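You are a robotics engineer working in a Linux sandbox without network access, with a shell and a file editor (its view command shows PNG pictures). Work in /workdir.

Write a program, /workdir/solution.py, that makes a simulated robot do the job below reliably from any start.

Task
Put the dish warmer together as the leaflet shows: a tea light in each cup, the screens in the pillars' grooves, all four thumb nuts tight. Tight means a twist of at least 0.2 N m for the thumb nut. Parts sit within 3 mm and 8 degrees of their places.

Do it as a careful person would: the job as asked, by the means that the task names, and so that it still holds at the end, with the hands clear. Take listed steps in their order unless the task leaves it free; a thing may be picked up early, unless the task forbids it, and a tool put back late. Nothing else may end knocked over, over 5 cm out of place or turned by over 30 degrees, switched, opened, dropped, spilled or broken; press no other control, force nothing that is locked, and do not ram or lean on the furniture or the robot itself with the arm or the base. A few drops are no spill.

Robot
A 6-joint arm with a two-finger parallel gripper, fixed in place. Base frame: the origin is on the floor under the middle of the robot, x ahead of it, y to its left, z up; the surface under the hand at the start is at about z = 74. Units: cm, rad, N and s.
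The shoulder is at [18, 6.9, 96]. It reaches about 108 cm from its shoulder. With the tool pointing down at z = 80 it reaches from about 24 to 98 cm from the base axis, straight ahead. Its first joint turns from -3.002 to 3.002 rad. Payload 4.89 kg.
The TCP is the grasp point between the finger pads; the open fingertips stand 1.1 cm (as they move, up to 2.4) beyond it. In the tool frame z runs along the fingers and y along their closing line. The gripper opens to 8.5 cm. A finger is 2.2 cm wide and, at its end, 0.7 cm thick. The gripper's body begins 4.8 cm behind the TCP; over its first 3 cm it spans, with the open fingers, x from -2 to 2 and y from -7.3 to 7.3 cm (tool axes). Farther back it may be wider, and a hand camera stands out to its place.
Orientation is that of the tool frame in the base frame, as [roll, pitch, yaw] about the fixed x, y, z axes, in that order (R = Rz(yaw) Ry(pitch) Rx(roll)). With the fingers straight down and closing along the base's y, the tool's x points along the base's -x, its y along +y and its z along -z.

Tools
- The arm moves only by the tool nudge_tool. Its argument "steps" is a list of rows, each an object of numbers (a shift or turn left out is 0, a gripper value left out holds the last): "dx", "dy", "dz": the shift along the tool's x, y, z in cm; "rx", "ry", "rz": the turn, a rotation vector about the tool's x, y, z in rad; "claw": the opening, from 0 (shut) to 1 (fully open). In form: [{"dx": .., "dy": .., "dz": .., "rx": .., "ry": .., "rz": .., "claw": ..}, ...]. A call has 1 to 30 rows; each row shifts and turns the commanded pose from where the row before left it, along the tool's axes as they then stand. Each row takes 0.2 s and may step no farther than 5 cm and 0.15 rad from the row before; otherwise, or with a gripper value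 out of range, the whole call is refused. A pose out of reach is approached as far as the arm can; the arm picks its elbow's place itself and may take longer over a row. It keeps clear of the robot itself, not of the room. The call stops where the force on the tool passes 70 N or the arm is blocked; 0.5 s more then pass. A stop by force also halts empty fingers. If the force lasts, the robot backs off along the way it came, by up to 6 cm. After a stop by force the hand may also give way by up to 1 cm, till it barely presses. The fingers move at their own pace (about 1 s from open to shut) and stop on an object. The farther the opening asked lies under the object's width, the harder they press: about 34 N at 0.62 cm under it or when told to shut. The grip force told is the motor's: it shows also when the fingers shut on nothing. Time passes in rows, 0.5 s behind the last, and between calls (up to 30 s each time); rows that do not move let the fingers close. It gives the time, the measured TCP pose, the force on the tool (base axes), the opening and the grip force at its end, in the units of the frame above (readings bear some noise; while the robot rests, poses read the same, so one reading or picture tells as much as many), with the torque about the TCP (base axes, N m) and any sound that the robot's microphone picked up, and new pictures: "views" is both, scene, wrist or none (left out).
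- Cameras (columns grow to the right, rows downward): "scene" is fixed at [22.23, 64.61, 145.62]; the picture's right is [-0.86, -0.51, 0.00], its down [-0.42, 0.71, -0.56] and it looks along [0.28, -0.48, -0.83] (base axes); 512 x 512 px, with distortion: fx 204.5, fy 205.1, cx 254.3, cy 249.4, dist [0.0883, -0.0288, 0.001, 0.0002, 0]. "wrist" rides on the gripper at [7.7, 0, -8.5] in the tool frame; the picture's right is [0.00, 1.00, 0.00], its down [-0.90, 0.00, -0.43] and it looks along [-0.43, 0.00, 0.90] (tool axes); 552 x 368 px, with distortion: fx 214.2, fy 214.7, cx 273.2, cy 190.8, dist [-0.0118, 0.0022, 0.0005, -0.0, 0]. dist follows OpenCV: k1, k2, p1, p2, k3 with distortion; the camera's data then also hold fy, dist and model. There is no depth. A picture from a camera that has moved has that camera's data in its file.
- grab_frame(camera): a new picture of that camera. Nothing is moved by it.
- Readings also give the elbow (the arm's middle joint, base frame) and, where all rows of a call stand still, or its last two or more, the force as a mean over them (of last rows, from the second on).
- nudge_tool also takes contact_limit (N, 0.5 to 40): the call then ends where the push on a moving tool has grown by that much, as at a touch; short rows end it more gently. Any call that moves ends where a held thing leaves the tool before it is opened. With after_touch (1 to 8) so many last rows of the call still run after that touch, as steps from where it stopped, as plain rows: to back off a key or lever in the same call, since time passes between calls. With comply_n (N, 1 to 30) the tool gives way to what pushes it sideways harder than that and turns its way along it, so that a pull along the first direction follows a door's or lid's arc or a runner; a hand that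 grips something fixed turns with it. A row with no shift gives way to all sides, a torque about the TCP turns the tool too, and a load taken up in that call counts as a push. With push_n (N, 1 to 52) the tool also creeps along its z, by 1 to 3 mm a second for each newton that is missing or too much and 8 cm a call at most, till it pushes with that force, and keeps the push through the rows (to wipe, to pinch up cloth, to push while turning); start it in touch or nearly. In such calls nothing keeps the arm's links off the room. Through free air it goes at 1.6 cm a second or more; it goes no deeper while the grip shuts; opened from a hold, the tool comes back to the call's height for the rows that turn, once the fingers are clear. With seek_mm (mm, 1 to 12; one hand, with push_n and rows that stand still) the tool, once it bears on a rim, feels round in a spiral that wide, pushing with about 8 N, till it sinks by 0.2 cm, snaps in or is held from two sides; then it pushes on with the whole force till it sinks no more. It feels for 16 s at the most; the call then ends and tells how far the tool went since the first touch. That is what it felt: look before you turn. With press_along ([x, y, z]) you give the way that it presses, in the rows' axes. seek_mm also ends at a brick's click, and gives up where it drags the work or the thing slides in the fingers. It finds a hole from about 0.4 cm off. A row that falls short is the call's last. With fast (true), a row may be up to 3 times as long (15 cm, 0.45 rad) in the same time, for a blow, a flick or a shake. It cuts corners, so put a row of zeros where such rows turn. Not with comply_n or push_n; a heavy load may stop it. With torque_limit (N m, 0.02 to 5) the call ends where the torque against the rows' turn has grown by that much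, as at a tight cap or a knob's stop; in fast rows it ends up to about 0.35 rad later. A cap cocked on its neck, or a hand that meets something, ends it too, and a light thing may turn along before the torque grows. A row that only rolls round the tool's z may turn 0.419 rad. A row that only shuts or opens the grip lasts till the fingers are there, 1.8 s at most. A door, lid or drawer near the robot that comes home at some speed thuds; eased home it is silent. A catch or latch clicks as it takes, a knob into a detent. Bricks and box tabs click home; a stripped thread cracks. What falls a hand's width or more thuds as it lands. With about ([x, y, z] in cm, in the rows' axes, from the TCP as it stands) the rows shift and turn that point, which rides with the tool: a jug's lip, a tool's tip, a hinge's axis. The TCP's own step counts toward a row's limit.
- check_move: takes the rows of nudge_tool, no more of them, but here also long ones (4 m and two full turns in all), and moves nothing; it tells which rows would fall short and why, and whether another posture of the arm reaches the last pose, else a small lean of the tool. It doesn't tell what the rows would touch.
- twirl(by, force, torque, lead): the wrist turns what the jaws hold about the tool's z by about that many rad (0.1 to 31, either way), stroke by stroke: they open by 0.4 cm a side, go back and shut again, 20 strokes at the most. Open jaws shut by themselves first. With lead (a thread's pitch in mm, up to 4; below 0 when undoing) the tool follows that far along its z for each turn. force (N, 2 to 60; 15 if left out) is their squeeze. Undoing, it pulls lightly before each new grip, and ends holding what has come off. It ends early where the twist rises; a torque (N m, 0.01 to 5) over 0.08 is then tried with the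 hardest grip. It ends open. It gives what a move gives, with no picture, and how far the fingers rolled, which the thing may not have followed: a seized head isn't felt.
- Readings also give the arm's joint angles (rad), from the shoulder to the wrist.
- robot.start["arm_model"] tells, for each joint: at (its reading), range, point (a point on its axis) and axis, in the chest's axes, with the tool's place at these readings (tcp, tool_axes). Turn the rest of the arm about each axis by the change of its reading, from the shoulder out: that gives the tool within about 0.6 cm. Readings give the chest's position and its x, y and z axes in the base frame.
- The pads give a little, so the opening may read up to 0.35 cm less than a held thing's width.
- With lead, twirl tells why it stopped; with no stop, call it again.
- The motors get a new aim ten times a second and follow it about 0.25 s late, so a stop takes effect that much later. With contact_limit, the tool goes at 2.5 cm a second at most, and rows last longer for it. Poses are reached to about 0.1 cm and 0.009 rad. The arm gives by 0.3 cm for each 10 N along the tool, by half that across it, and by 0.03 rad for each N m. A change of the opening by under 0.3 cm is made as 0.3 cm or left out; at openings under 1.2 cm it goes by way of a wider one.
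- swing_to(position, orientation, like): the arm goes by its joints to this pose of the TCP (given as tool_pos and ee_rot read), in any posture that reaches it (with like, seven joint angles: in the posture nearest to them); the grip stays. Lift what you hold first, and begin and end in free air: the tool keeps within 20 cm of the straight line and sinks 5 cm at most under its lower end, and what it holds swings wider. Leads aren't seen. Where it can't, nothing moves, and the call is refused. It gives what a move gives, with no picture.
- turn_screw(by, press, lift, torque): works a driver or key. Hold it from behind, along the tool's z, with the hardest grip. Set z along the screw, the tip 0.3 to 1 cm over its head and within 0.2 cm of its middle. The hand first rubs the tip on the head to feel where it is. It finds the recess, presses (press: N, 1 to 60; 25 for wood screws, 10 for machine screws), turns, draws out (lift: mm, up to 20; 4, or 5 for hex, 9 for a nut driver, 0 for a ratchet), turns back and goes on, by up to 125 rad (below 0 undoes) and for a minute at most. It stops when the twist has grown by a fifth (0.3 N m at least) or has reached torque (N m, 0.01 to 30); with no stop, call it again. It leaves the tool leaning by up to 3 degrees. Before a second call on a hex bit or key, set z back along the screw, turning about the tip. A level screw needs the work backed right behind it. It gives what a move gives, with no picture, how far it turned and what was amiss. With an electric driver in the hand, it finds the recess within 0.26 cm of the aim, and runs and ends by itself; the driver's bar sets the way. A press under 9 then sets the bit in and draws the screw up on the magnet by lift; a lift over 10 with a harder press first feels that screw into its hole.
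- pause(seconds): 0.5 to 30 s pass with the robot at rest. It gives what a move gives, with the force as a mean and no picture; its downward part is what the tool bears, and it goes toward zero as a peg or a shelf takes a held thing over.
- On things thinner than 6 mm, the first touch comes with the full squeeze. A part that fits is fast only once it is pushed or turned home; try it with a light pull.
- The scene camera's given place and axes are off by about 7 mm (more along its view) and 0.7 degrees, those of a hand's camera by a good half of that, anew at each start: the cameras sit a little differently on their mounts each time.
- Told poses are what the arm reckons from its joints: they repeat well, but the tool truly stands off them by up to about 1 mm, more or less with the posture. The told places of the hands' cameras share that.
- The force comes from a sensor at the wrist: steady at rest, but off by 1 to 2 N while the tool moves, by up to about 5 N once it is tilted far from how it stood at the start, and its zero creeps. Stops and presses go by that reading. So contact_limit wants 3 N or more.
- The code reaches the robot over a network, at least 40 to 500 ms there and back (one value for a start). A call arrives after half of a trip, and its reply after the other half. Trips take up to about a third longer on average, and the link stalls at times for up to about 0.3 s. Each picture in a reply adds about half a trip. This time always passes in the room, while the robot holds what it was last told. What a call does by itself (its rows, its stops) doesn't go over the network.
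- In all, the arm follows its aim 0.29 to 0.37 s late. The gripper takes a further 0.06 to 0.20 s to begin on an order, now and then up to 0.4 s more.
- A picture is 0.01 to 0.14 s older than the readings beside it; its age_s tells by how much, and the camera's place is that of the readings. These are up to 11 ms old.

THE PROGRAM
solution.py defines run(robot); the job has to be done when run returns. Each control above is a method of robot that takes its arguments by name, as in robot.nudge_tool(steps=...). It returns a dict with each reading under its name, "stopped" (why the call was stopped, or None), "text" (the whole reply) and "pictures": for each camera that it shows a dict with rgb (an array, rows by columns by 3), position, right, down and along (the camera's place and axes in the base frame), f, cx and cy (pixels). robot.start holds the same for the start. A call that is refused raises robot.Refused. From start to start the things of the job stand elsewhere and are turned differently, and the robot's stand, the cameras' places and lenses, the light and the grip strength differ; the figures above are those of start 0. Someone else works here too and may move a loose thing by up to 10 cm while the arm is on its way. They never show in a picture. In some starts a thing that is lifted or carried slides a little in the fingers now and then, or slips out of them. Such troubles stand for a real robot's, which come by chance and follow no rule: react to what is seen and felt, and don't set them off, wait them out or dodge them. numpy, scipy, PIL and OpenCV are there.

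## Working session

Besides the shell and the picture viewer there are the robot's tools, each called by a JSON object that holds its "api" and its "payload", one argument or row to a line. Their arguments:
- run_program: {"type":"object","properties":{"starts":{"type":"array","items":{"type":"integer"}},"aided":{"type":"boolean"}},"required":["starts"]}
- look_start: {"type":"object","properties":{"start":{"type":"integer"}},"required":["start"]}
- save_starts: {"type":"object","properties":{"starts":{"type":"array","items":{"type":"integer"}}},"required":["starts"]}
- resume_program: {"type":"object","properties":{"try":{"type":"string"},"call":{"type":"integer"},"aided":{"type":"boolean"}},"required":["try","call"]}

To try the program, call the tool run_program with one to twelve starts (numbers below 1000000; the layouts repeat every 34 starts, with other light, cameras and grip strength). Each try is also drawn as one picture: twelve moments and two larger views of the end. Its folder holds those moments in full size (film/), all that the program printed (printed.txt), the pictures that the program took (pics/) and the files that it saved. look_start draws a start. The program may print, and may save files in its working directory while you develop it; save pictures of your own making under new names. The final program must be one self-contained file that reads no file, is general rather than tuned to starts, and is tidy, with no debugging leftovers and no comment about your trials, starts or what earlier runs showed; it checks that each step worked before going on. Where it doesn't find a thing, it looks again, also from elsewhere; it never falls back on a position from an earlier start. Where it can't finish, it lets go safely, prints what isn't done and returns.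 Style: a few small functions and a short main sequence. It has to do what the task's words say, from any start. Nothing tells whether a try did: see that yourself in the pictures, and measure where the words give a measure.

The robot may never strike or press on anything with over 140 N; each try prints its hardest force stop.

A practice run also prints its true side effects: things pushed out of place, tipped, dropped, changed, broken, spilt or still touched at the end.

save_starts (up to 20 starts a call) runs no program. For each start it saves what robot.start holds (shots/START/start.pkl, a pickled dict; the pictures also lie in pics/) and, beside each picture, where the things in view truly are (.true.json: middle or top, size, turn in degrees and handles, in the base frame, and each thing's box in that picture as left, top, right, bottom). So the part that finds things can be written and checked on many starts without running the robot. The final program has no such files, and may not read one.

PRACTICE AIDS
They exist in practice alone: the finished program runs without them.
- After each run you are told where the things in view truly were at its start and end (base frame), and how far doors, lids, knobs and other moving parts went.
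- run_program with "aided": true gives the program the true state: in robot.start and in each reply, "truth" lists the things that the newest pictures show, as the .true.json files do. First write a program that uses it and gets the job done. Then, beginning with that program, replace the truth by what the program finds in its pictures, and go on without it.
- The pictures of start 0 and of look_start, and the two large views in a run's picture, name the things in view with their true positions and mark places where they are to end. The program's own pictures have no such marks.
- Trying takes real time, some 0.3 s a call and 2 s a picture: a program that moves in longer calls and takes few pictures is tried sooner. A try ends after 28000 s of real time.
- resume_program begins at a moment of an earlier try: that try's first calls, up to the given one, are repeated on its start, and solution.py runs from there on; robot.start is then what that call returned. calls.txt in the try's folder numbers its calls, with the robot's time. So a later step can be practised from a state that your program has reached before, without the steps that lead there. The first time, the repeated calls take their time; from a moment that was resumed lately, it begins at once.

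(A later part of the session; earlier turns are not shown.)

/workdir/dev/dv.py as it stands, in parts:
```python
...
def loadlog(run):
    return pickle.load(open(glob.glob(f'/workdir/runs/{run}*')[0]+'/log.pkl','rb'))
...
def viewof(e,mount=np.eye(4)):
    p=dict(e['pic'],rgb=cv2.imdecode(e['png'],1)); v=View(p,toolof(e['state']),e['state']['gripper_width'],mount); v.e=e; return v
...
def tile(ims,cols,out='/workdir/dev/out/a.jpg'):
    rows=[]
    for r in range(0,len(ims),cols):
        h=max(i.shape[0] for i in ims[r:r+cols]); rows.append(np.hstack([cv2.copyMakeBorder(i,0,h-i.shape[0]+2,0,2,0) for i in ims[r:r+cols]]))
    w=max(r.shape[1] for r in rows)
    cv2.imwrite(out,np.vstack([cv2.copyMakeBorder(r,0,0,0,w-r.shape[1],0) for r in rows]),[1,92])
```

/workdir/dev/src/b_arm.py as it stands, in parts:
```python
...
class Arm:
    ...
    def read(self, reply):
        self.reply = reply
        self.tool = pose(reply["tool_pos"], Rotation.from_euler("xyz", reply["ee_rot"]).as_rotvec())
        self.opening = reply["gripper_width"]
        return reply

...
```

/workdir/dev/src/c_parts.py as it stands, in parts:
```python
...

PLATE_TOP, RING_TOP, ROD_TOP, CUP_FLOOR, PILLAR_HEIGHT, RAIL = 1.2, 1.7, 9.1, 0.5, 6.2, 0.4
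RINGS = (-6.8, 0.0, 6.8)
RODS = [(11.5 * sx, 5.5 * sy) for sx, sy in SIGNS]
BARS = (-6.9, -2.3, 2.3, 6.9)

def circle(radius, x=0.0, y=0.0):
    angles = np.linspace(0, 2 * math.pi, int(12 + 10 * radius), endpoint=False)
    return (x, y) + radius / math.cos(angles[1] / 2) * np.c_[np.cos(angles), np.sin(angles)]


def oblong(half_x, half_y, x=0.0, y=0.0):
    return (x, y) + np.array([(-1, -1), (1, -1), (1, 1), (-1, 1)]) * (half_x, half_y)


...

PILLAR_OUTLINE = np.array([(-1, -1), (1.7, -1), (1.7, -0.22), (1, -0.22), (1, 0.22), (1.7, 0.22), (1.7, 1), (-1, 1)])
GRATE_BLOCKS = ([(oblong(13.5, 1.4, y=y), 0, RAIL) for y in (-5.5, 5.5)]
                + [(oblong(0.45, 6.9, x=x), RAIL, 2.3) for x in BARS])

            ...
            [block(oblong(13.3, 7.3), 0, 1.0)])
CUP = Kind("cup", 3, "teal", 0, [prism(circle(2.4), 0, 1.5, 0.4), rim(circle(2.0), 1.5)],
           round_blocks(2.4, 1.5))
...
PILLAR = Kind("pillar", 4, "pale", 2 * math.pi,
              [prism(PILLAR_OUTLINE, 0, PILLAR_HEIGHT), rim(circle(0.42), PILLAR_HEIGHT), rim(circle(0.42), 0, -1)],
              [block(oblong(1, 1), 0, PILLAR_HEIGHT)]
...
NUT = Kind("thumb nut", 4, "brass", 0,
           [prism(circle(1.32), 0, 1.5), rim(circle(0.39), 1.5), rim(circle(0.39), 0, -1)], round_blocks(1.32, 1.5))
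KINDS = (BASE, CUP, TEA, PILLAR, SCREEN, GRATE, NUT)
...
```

```bash
cd /workdir; cat dev/m3.py dev/m8.py dev/exp3.py dev/exp4.py dev/exp1.py dev/logm.py
```

```text
exec(open('/workdir/dev/dv.py').read())
def ba(build,x0,names,items,reaches=(3,2,1.5,1.2,1.2),mount=False,sig=0.15):
    """items: list of (thing, views, others, doubt6). Joint fit of shape params and poses."""
    x=np.array(x0,float); n=len(x)
    for reach in reaches:
        K=build(x); dK=[build(x+1e-5*e).edges for e in np.eye(n)]
        rowsJ=[];offs=[];cons=[];N=n+6+6*len(items)
        for ii,(t,views,others,doubt) in enumerate(items):
            t.kind=K
            for v in views:
                pts,nr,_=v.edges(t,others)
                if not len(pts): continue
                loc=carry(inverse(t.pose),pts); idx=[np.argmin(((K.edges[:,:3]-p)**2).sum(1)) for p in loc]
                px=v.project(pts); o,c=v.nearest_edges(px,nr,reach); J=np.zeros((len(pts),N))
                for j in range(n): J[:,j]=((v.project(carry(t.pose,dK[j][idx,:3]))-px)*nr).sum(1)/1e-5
                for j in range(6):
                    e=np.eye(6)[j]*1e-5
                    if mount: J[:,n+j]=((v.project(pts,v.camera@pose(e[:3],e[3:]))-px)*nr).sum(1)/1e-5
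                    if doubt[j]: J[:,n+6+6*ii+j]=((v.project(carry(nudged(t.pose,e),pts))-px)*nr).sum(1)/1e-5
                rowsJ.append(J);offs.append(o);cons.append(c)
        J=np.vstack(rowsJ);o=np.concatenate(offs);c=np.concatenate(cons); d=np.zeros(N)
        for wd in np.geomspace(reach,0.5,6):
            w=ramp(c,.03,.2)/(1+((o-J@d)/wd)**2)**2/.25
            H=J.T*w@J+np.diag([sig**-2]*n+([4]*3+[1e4]*3)*(1+len(items))); d=np.linalg.solve(H,J.T*w@o+np.r_[(np.array(x0)-x)/sig**2,np.zeros(N-n)])
        x+=d[:n]; done=set()
        for ii,(t,views,_,_) in enumerate(items):
            t.pose=nudged(t.pose,d[n+6+6*ii:][:6])@t.pose
            for v in views:
                if id(v) not in done: v.camera=v.camera@pose(d[n:n+3],d[n+3:n+6]); done.add(id(v))
    r=o-J@d; sd=np.sqrt(np.diag(np.linalg.inv(H)))
    print(' '.join(f'{a}={b:.3f}({s:.3f})' for a,b,s in zip(names.split(),x,sd)),'rms',np.sqrt((w*r*r).sum()/w.sum()).round(2),'inl',(w.sum()/4/len(w)).round(2))
    return x
def fixcircle(r,r0,x=0,y=0): return (circle(r0)*r/r0)+(x,y)
def bbase(x): return Kind('base',1,'dark',0,[prism(oblong(x[0],x[1]),x[2],x[3],.6013,False)]+[prism(fixcircle(x[4],.35,sx*x[6],sy*x[7]),1.2,x[5],.8,False) for sx,sy in SIGNS],[block(oblong(x[0],x[1]),x[2],x[3])])
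if __name__=='__main__':
  for run in ('007_start0','007_start1','007_start8'):
    L=[e for e in loadlog(run) if 'png' in e]
    V=[viewof(e) for e in L]
    T=[tthing(t) for t in L[-6]['truth']]; b=[t for t in T if t.kind is BASE][0]; p0=b.pose.copy(); O=[t for t in T if t is not b]
    fit(b,V[-6:],b.pose.copy(),(1,1,0,0,0,.05),O,(.5,.5,.5,.01,.01,.01),(9,6,4,2,1.5,1.5))
    m=inverse(V[-1].told)@V[-1].camera
    for v in V: v.camera=v.told@m
    ba(bbase,[13.5,7.5,.6,1.2,.35,9.1,11.5,5.4],'hx hy lo hi r top rx ry',[(b,V,O,(1,1,0,0,0,1))],mount=True)
    m=inverse(V[-1].told)@V[-1].camera; print(b.pose[:3,3]-p0[:3,3],yaw_of(b.pose)-yaw_of(p0),m[:3,3],turn_of(m)*1000); np.save(f'dev/mount_{run[4:]}.npy',m)
__name__='x'
exec(open('/workdir/dev/m3.py').read())
m=pose([0.136,0.583,-0.326],np.array([6.5,1.0,-0.27])/1000); np.save('dev/mount_start0.npy',m)
L8={e['n']:e for e in loadlog('008') if 'png' in e}; L10={e['n']:e for e in loadlog('010') if 'png' in e}
L7=[e for e in loadlog('007_start0') if 'png' in e]
def old(n):
    o=pickle.load(open(f'runs/004_start0/{n}.pkl','rb')); return View(o[1]['pictures']['wrist'],toolof(o[0]),o[0]['gripper_width'],m)
def item(L,ns,kind,near=None,extra=()):
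    V=[viewof(L[n],m) for n in ns]+[old(n) for n in extra]; p=V[0].tool[:3,3] if near is None else near
    t=min([tthing(t) for t in L[ns[0]]['truth'] if NAMES[t['name']] is kind],key=lambda t:math.dist(t.pose[:2,3],p[:2]))
    fit(t,V,t.pose.copy(),(.3,.3,0,0,0,.03)); return (t,V,(),(1,1,0,0,0,kind.period>0))
ims=[]
def show(its,sc=5,k=1):
    for t,V,_,_ in its[:k]: ims.extend(draw(v,[t],sc) for v in V[:2])
ALL=[]
its=[item(L8,ns,CUP) for ns in ((6,7),(19,20),(32,33))]
ba(lambda x:Kind('c',1,'',0,[prism(fixcircle(x[0],2.4),0,x[2],.401),rim(fixcircle(x[1],2),x[2])],round_blocks(2.3,1.4)),[2.4,2,1.5],'r ri h',its); ALL+=its
its=[item(L8,ns,TEA) for ns in ((45,46),(71,72))]
ba(lambda x:Kind('c',1,'',0,[prism(fixcircle(x[0],1.9),0,x[1],.401)],round_blocks(1.8,1.4)),[1.9,1.5],'r h',its); ALL+=its
its=[item(L8,(1,12,13,15,51,52),NUT,(48.8,16.8)),item(L8,(90,91,93,103,104),NUT,(75.8,3.6))]
ba(lambda x:Kind('c',1,'',0,[prism(fixcircle(x[0],1.32),0,x[1],.301),rim(fixcircle(x[2],.39),x[1])],round_blocks(1.2,1.4)),[1.32,1.5,.39],'r h hole',its); ALL+=its
def bp(x):
    w,bk,fr,g,fl,r,h=x
    return Kind('p',1,'',0,[prism(np.array([(-bk,-w),(fr,-w),(fr,-g),(fl,-g),(fl,g),(fr,g),(fr,w),(-bk,w)]),0,h,.2513),rim(fixcircle(r,.42),h)],PILLAR.blocks)
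its=[item(L8,ns,PILLAR) for ns in ((84,85),(97,98),(110,111),(123,124))]
ba(bp,[1,1,1.7,.22,1,.42,6.2],'w back front g floor r h',its); ALL+=its
its=[item(L8,(136,137,2),SCREEN),item(L8,(149,150,2),SCREEN)]
ba(lambda x:Kind('s',1,'',0,[prism(oblong(x[0],x[1]),0,x[2],.3013,False)],SCREEN.blocks),[10.4,.15,4.6],'l t h',its)
def bg(x):
    L,ro,ri,rh,b1,b2,bw,bl,bh,r=x
    P=[(oblong(L,(ro-ri)/2,y=s*(ro+ri)/2),0,rh) for s in(1,-1)]+[(oblong(bw,bl,x=c),.4,bh) for c in(-b2,-b1,b1,b2)]
    return Kind('g',1,'',0,[prism(*p,.4013,False) for p in P]+[rim(fixcircle(r,.47,*rod),rh) for rod in RODS],[block(*p) for p in P])
its=[item(L8,(162,163,2,136,139),GRATE,extra=('g0','g1','b2'))]
ba(bg,[13.5,6.9,4.1,.45,2.27,6.8,.45,6.5,2.3,.47],'L ro ri rh b1 b2 bw bl bh r',its,(5,4,3,2,1.5,1.2),sig=.3)
 t,V,_,_=its[0]; tile([draw(v,[t],2) for v in V[:2]],2,'dev/out/b.jpg')

G=its
V=[viewof(e,m) for e in L7]; b=[tthing(t) for t in L7[-6]['truth'] if 'base' in t['name']][0]; fit(b,V[-6:],b.pose.copy(),(1,1,0,0,0,.05))
for t,Vs,_,_ in ALL:
    t.kind={2.4:CUP,1.9:TEA,1.3:NUT}.get(round(t.kind.size[1]/2+.02,1),PILLAR) if t.kind.name!='p' else PILLAR
for name,items in (('small',ALL),('all',ALL+[(b,V,(),0)])):
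  mm=m.copy()
  for it in range(3):
    H=np.zeros((6,6));g=np.zeros(6)
    for t,Vs,_,_ in items:
        for v in Vs: v.camera=v.told@mm
        fit(t,Vs,t.pose.copy(),(.3,.3,0,0,0,.03))
        Js=[];os=[];ws=[]
        for v in Vs:
            p,n,_=v.edges(t)
            if not len(p): continue
            px=v.project(p); o,c=v.nearest_edges(px,n,1.5)
            J=[((v.project(p,v.camera@pose(e[:3],e[3:]))-px)*n).sum(1)/1e-5 for e in np.eye(6)*1e-5]+[((v.project(carry(nudged(t.pose,e),p))-px)*n).sum(1)/1e-5 for e in np.eye(6)[[0,1,5]]*1e-5]
            Js.append(np.array(J).T);os.append(o);ws.append(ramp(c,.03,.2)/(1+(o/.7)**2)**2)
        J=np.vstack(Js);o=np.concatenate(os);w=np.concatenate(ws); A=J.T*w@J+1e-3*np.eye(9); r=J.T*w@o; S=A[:6,6:]@np.linalg.inv(A[6:,6:])
        H+=A[:6,:6]-S@A[6:,:6]; g+=r[:6]-S@r[6:]
    d=np.linalg.solve(H+np.diag([1]*3+[1e4]*3),g); mm=mm@pose(d[:3],d[3:]); print(name,mm[:3,3],turn_of(mm)*1000)

HEIGHT = {'candle cup': 1.5, 'tea light': 1.8, 'grooved pillar': 6.2, 'wind screen': 4.6, 'top grate': 2.3, 'thumb nut': 1.5, 'warmer base': 9.1}
def tpose(t):
    p = upright(t['centre'][0], t['centre'][1], t['foot_top_z'][0], math.radians(t['yaw']))
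    return p @ pose((-0.35, 0, 0)) if t['name'] == 'grooved pillar' else p
def near(arm, name, place):
    c = [t for t in arm.reply['truth'] if t['name'] == name]
    if not c: return None
    t = min(c, key=lambda t: math.dist(t['centre'], place))
    return t if math.dist(t['centre'], place) < 8 else None
def best_yaw(place, yaw, period):
    az = azimuth(place)
    return az + wrap(yaw - az, period)
def transit(arm, goal, z=97):
    up = arm.aim.copy(); up[2, 3] = max(z, up[2, 3]); arm.move(up)
    g = goal.copy(); g[2, 3] = max(z, g[2, 3]); arm.move(g); arm.move(goal, look=True)
def pick(arm, name, P, yaw, tipz, width, opening, off=(0, 0, 0)):
    c = carry(P, off); g = hand_pose((c[0], c[1], P[2, 3] + tipz + tip_depth(width)), yaw)
    arm.fingers(opening)
    transit(arm, raised(g, 7))
    arm.move(g, step=2, look=True); arm.fingers(0 if name != 'tea light' else 3.4, look=True)
    print(name, 'grip', arm.opening, arm.reply['grasp_force'])
    grip = inverse(arm.tool) @ P
    arm.move(raised(g, 8), step=2, look=True)
    return grip

def put(arm, name, grip, Q, hover, opening, entry):
    g = Q @ inverse(grip)
    transit(arm, raised(g, hover), 100)
    t = near(arm, name, Q[:3, 3] + (hover + HEIGHT[name] / 2) * UP)
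    print(' hover', t and (np.round(tpose(t)[:3, 3] - Q[:3, 3], 2), t['yaw'], t['tilt']), arm.reply['ft_torque'])
    for k in range(7):
        off = heading(k * 2.1 + 1.05 * (k > 3)) * 0.13 * (k > 0)
        arm.move(shifted(raised(g, entry + 0.4), off))
        touched = arm.move(shifted(raised(g, entry - 0.7), off), step=1, touch=4)
        print('  try', k, touched, np.round(arm.tool[:3, 3] - g[:3, 3], 2), arm.reply['contact_force'], arm.reply['ft_torque'])
        if not touched: break
    for k in range(4):
        touched = arm.move(shifted(raised(g, -0.6), off), step=1, look=True, touch=8)
        print('  touch', touched, np.round(arm.tool[:3, 3] - g[:3, 3], 2), arm.reply['contact_force'], arm.reply['ft_torque'])
        if arm.tool[2, 3] - g[2, 3] < 0.6: break
    arm.fingers(opening, look=True)
    arm.move(raised(arm.aim, 5), step=2, look=True)
    t = near(arm, name, Q[:3, 3] + HEIGHT[name] / 2 * UP)
    print(' end', t and (np.round(tpose(t)[:3, 3] - Q[:3, 3], 2), t['yaw'], t['tilt'], t['foot_top_z']))
def run(robot):
    arm = Arm(robot)
    B = upright(62.72, 16.0, 74, math.radians(-92)); by = yaw_of(B)
    def get(name, x, y, z):
        transit(arm, hand_pose((x, y, 88), azimuth((x, y))))
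        return tpose(near(arm, name, (x, y, z)))
    for xy, (sx, sy) in zip(((75.4, 27.7), (44.2, -11.9), (46.8, -20.2), (54.1, -7.9)), SIGNS):
        P = get('grooved pillar', *xy, 77)
        Q = B @ upright(11.5 * sx, 5.4 * sy, 1.2, 0 if sx < 0 else math.pi)
        opts = [k for k in (0, math.pi) if all(reachable(hand_pose(A[:3, 3] + 6 * UP, yaw_of(A) + k)) for A in (P, Q))]
        grip = pick(arm, 'grooved pillar', P, yaw_of(P) + opts[0], 3.3, 2.0, 4.0)
        put(arm, 'grooved pillar', grip, Q, 9.0, 3.2, 7.9)
        for y in (by, by + 1.57, by + 3.14):
            g = hand_pose(Q[:3, 3] + 12 * UP - 4 * heading(y), y)
            if reachable(g): arm.move(raised(arm.aim, 3)); arm.move(raised(g, 1), look=True)
    P = get('top grate', 49.9, 60.4, 75); Q = B @ pose((0, 0, 7.4))
    opts = [k for k in (math.pi / 2, -math.pi / 2) if all(reachable(hand_pose(A[:3, 3] + 6 * UP, yaw_of(A) + k)) for A in (P, Q))]
    grip = pick(arm, 'top grate', P, yaw_of(P) + opts[0], 1.0, 5.5, 7.0)
    put(arm, 'top grate', grip, Q, 3.0, 7, 1.7)
    for xy, (sx, sy) in zip(((48.8, 16.8), (75.8, 3.6)), SIGNS):
        P = get('thumb nut', *xy, 75); P = upright(*P[:3, 3], by)
        grip = pick(arm, 'thumb nut', P, best_yaw(B[:3, 3], by + math.pi / 2, math.pi), 0.4, 2.6, 4.2)
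        g = B @ pose((11.5 * sx, 5.4 * sy, 7.8)) @ inverse(grip)
        transit(arm, raised(g, 2.5), 100)
        print('touch', arm.move(g, step=1, look=True, touch=4), np.round(arm.tool[:3, 3] - g[:3, 3], 2))
        for k in range(5):
            o = arm.read(robot.twirl(by=12, lead=1.0, torque=0.3)); arm.lose_aim()
            print(o['text'].split('clock')[0], o['stopped'], o['clock'], np.round(arm.tool[:3, 3] - g[:3, 3], 2), o['gripper_width'], o['contact_force'], o['ft_torque'])
            arm.move(arm.aim, look=True)
            t = near(arm, 'thumb nut', g[:3, 3] - 2 * UP); print(t and {k: v for k, v in t.items() if k != 'box'})
            if o['stopped']: break
        arm.move(raised(arm.aim, 6), look=True)

HEIGHT = {'candle cup': 1.5, 'tea light': 1.8, 'grooved pillar': 6.2, 'wind screen': 4.6, 'top grate': 2.3, 'thumb nut': 1.5, 'warmer base': 9.1}
def tpose(t):
    p = upright(t['centre'][0], t['centre'][1], t['foot_top_z'][0], math.radians(t['yaw']))
    return p @ pose((-0.35, 0, 0)) if t['name'] == 'grooved pillar' else p
def near(arm, name, place):
    c = [t for t in arm.reply['truth'] if t['name'] == name]
    if not c: return None
    t = min(c, key=lambda t: math.dist(t['centre'], place))
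    return t if math.dist(t['centre'], place) < 8 else None
def best_yaw(place, yaw, period):
    az = azimuth(place)
    return az + wrap(yaw - az, period)
def transit(arm, goal, z=97):
    up = arm.aim.copy(); up[2, 3] = max(z, up[2, 3]); arm.move(up)
    g = goal.copy(); g[2, 3] = max(z, g[2, 3]); arm.move(g); arm.move(goal, look=True)
def pick(arm, name, P, yaw, tipz, width, opening, off=(0, 0, 0)):
    c = carry(P, off); g = hand_pose((c[0], c[1], P[2, 3] + tipz + tip_depth(width)), yaw)
    arm.fingers(opening)
    transit(arm, raised(g, 7))
    arm.move(g, step=2, look=True); arm.fingers(0 if name != 'tea light' else 3.4, look=True)
    print(name, 'grip', arm.opening, arm.reply['grasp_force'])
    grip = inverse(arm.tool) @ P
    arm.move(raised(g, 8), step=2, look=True)
    return grip

def put(arm, name, grip, Q, hover, opening, entry):
    g = Q @ inverse(grip)
    transit(arm, raised(g, hover), 100)
    t = near(arm, name, Q[:3, 3] + (hover + HEIGHT[name] / 2) * UP)
    print(' hover', t and (np.round(tpose(t)[:3, 3] - Q[:3, 3], 2), t['yaw'], t['tilt']), arm.reply['ft_torque'])
    for k in range(7):
        off = heading(k * 2.1 + 1.05 * (k > 3)) * 0.13 * (k > 0)
        arm.move(shifted(raised(g, entry + 0.4), off))
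        touched = arm.move(shifted(raised(g, entry - 0.7), off), step=1, touch=4)
        print('  try', k, touched, np.round(arm.tool[:3, 3] - g[:3, 3], 2), arm.reply['contact_force'], arm.reply['ft_torque'])
        if not touched: break
    for k in range(4):
        touched = arm.move(shifted(raised(g, -0.6), off), step=1, look=True, touch=8)
        print('  touch', touched, np.round(arm.tool[:3, 3] - g[:3, 3], 2), arm.reply['contact_force'], arm.reply['ft_torque'])
        if arm.tool[2, 3] - g[2, 3] < 0.6: break
    arm.fingers(opening, look=True)
    arm.move(raised(arm.aim, 5), step=2, look=True)
    t = near(arm, name, Q[:3, 3] + HEIGHT[name] / 2 * UP)
    print(' end', t and (np.round(tpose(t)[:3, 3] - Q[:3, 3], 2), t['yaw'], t['tilt'], t['foot_top_z']))
def run(robot):
    arm = Arm(robot)
    B = upright(62.72, 16.0, 74, math.radians(-92)); by = yaw_of(B)
    def get(name, x, y, z):
        transit(arm, hand_pose((x, y, 88), azimuth((x, y))))
        return tpose(near(arm, name, (x, y, z)))
    for xy, (sx, sy) in zip(((75.8, 3.6), (47.4, 22.5), (56, -1.3)), SIGNS):
        P = get('thumb nut', *xy, 75); P = upright(*P[:3, 3], by)
        grip = pick(arm, 'thumb nut', P, best_yaw(B[:3, 3], by + math.pi / 2, math.pi), 0.4, 2.6, 4.2)
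        g = B @ pose((11.5 * sx, 5.4 * sy, 7.8)) @ inverse(grip)
        transit(arm, raised(g, 2.5), 100)
        print('touch', arm.move(g, step=1, look=True, touch=4), np.round(arm.tool[:3, 3] - g[:3, 3], 2))
        for k in range(5):
            o = arm.read(robot.twirl(by=12, lead=1.0, torque=0.3)); arm.lose_aim()
            print(o['text'].split('clock')[0], o['stopped'], o['clock'], np.round(arm.tool[:3, 3] - g[:3, 3], 2), o['gripper_width'], o['contact_force'], o['ft_torque'])
            arm.move(arm.aim, look=True)
            t = near(arm, 'thumb nut', g[:3, 3] - 2 * UP); print(t and {k: v for k, v in t.items() if k != 'box'})
            if o['stopped']: break
        arm.move(raised(arm.aim, 6), look=True)

def run(robot):
    arm = Arm(robot)
    T = robot.start['truth']
    b = [t for t in T if t['name'] == 'warmer base'][0]['centre']
    az = azimuth(b); r = math.dist(b[:2], SHOULDER[:2])
    def go(g, **kw):
        assert reachable(g), g
        arm.move(g, look=True, **kw)
        print(np.round(arm.tool[:3, 3] - g[:3, 3], 2), np.round(turn_of(arm.tool @ inverse(g)), 3), np.round(posture(arm.tool)[:3], 3), arm.reply['joint angles'])
    def polar(a, rr, z, rel=0, lean=0):
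        return hand_pose(SHOULDER * (1, 1, 0) + rr * heading(a) + z * UP, a + rel, lean * heading(a + rel))
    for da, rr in ((0, r - 18), (-0.5, r - 18), (-0.55, r + 3), (-0.28, r + 5), (0, r + 2), (0.35, r + 5), (0.5, min(r + 12, 85))):
        go(polar(az + da, rr, 101, 0, -0.1))
    c = np.array([b[0], b[1], 0])
    for rel, z, lean, off in ((0, 95, 0, 3), (-1.3, 92, 0, 3), (-2.6, 95, 0, 3), (0, 90, 0.3, -4), (1.3, 92, 0, 3), (2.6, 95, 0, 3)):
        y = az + rel
        go(hand_pose(c + off * heading(y) + z * UP, y, lean * heading(y)))
import sys,pickle,cv2,numpy as np
# logm.py run cols scale n...   (call numbers; a-b = all pictures in a range)
run,cols,sc=sys.argv[1],int(sys.argv[2]),float(sys.argv[3])
import glob
d=glob.glob(f'/workdir/runs/{run}*')[0]
L=pickle.load(open(d+'/log.pkl','rb')); ims=[]; crop=None
for a in sys.argv[4:]:
    if ',' in a: crop=list(map(int,a.split(','))); continue
    lo,hi=(list(map(int,a.split('-')))*2)[:2] if '-' not in a else map(int,a.split('-'))
    for e in L:
        if lo<=e['n']<=hi and 'png' in e:
            im=cv2.imdecode(e['png'],1)[:,:,::-1].copy()
            if crop: im=im[crop[1]:crop[3],crop[0]:crop[2]]
            im=cv2.resize(im,None,fx=sc,fy=sc,interpolation=cv2.INTER_CUBIC if sc>1 else cv2.INTER_AREA)
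            cv2.putText(im,str(e['n']),(5,18),0,0.6,(0,0,255),2); ims.append(im)
h=max(i.shape[0] for i in ims); w=max(i.shape[1] for i in ims)
ims=[cv2.copyMakeBorder(i,0,h-i.shape[0],0,w-i.shape[1],0) for i in ims]
while len(ims)%cols: ims.append(np.zeros_like(ims[0]))
cv2.imwrite('/workdir/dev/out/a.jpg',np.vstack([np.hstack(ims[r:r+cols]) for r in range(0,len(ims),cols)]),[1,92])
```

View /workdir/start0/pics/000_scene.png

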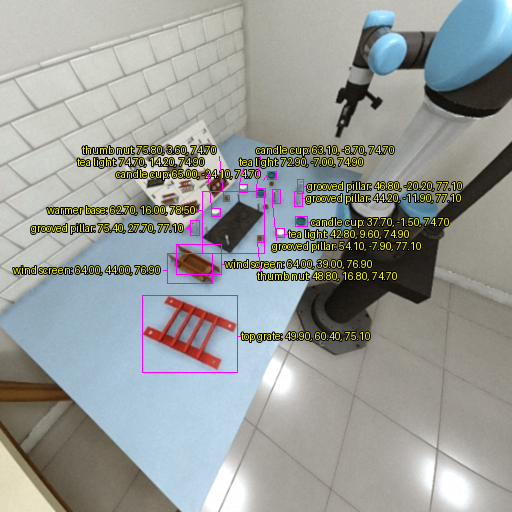

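View /workdir/start0/pics/000_wrist.png

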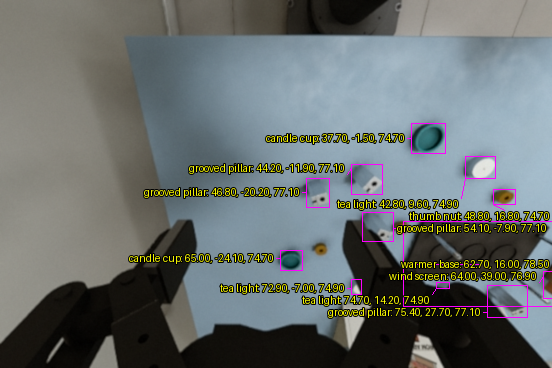

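```bash
cd /workdir; sed -i 's/^ t,V,_,_=its\[0\]; tile/t,V,_,_=its[0]; tile/' dev/m8.py; time python dev/m8.py
```

```text
r=2.347(0.006) ri=2.009(0.005) h=1.722(0.024) rms 0.25 inl 0.5
r=1.880(0.007) h=2.023(0.043) rms 0.21 inl 0.62
r=1.319(0.003) h=1.613(0.013) hole=0.429(0.003) rms 0.19 inl 0.71
w=0.983(0.003) back=1.002(0.007) front=1.670(0.009) g=0.238(0.005) floor=0.989(0.013) r=0.445(0.004) h=6.268(0.016) rms 0.23 inl 0.56
l=10.293(0.051) t=0.134(0.002) h=4.156(0.067) rms 0.25 inl 0.52
L=13.504(0.006) ro=6.919(0.006) ri=4.107(0.006) rh=0.561(0.006) b1=2.278(0.003) b2=6.822(0.004) bw=0.425(0.003) bl=6.432(0.009) bh=2.335(0.009) r=0.478(0.004) rms 0.26 inl 0.47
small [ 0.142  0.461 -0.343] [ 4.604  0.022 -0.193]
small [ 0.144  0.425 -0.341] [ 3.654 -0.369 -0.182]
small [ 0.14   0.411 -0.339] [ 3.099 -0.366 -0.405]
all [ 0.15   0.545 -0.322] [ 5.62   0.605 -0.324]
all [ 0.158  0.524 -0.319] [ 5.193  0.386 -0.285]
all [ 0.162  0.511 -0.318] [ 4.969  0.286 -0.209]
real	0m4.182s
user	0m4.648s
sys	0m0.393s
```

```bash
cd /workdir; python - <<'E'
import re
p='dev/src/c_parts.py'; s=open(p).read()
s=s.replace("1.2, 1.7, 9.1, 0.5, 6.2, 0.4\n","1.2, 1.7, 9.1, 0.5, 6.2, 0.5\n").replace("BARS = (-6.9, -2.3, 2.3, 6.9)","BARS = (-6.8, -2.27, 2.27, 6.8)")
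s=s.replace("(1.7, -0.22), (1, -0.22), (1, 0.22), (1.7, 0.22)","(1.7, -0.23), (1, -0.23), (1, 0.23), (1.7, 0.23)").replace("oblong(0.45, 6.9, x=x)","oblong(0.44, 6.5, x=x)").replace("circle(0.42)","circle(0.44)").replace("circle(0.39)","circle(0.42)").replace("circle(2.4), 0, 1.5","circle(2.36), 0, 1.5")
open(p,'w').write(s)
E
cat > dev/k1.py <<'E'
exec(open('/workdir/dev/dv.py').read())
ims=[]
for run,ns in (('007_start1',(1,4,6)),('007_start13',(2,5,7)),('007_start24',(1,3,6))):
    L=[e for e in loadlog(run) if 'png' in e]
    for n in ns: ims.append(viewof(L[n]).picture['rgb'][:,:,::-1])
tile(ims,3)
E
python dev/k1.py
```

```text
Traceback (most recent call last):
  File "/workdir/dev/k1.py", line 5, in <module>
    for n in ns: ims.append(viewof(L[n]).picture['rgb'][:,:,::-1])
                                   ~^^^
IndexError: list index out of range
```

View /workdir/dev/out/a.jpg

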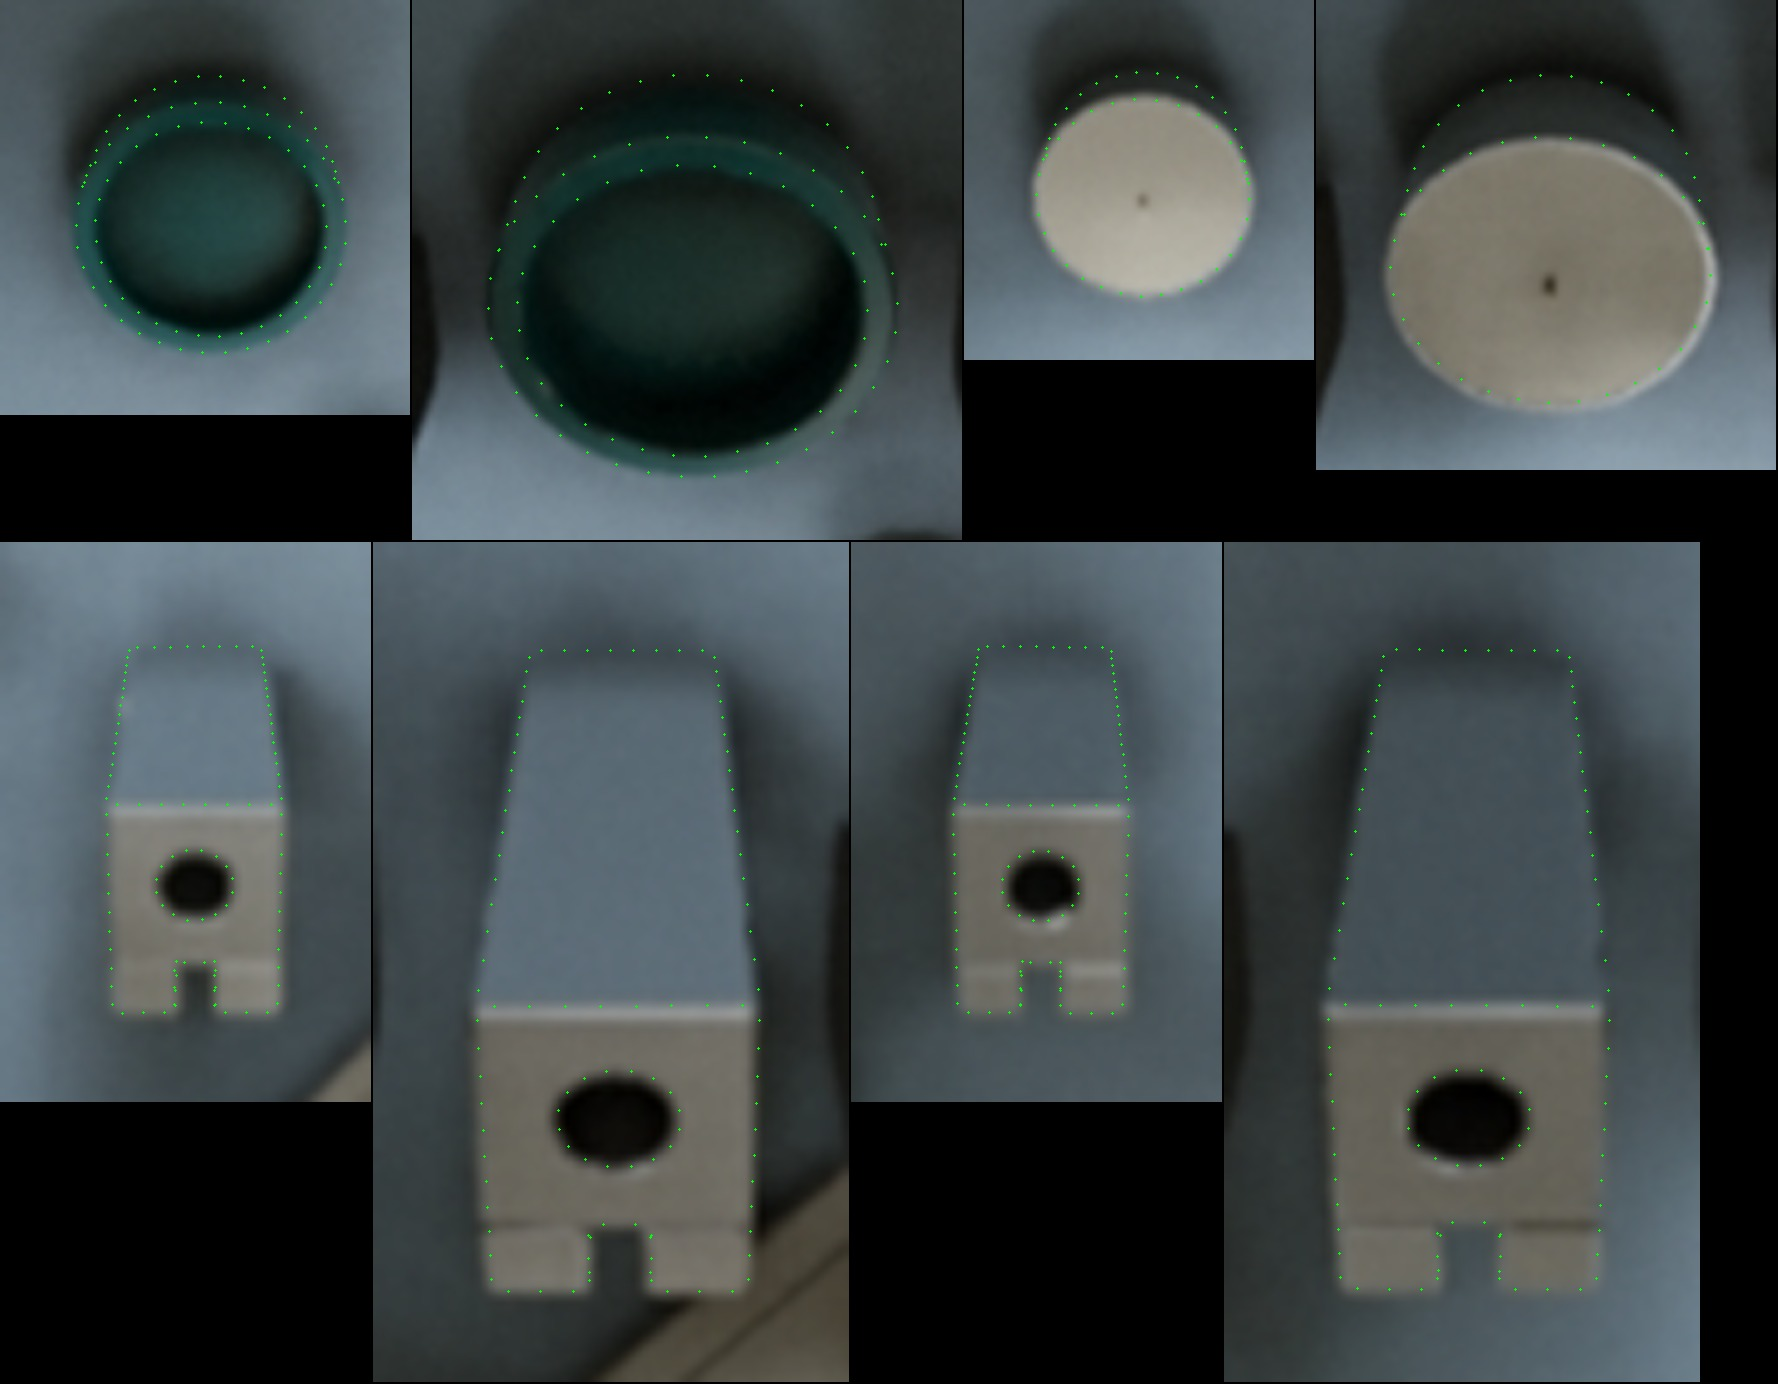

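```bash
cd /workdir; cat > dev/k1.py <<'E'
exec(open('/workdir/dev/dv.py').read())
ims=[]
for run in ('007_start0','007_start1','007_start8','007_start2','007_start5','007_start13','007_start14','007_start24'):
    L=[e for e in loadlog(run) if 'png' in e]; print(run,len(L))
    if run[9:] in('1','13','24','5'):
        for n in (1,len(L)//2,len(L)-1): ims.append(viewof(L[n]).picture['rgb'][:,:,::-1])
tile(ims,3)
E
python dev/k1.py
```

```text
007_start0 14
007_start1 14
007_start8 14
007_start2 7
007_start5 7
007_start13 7
007_start14 7
007_start24 3
```

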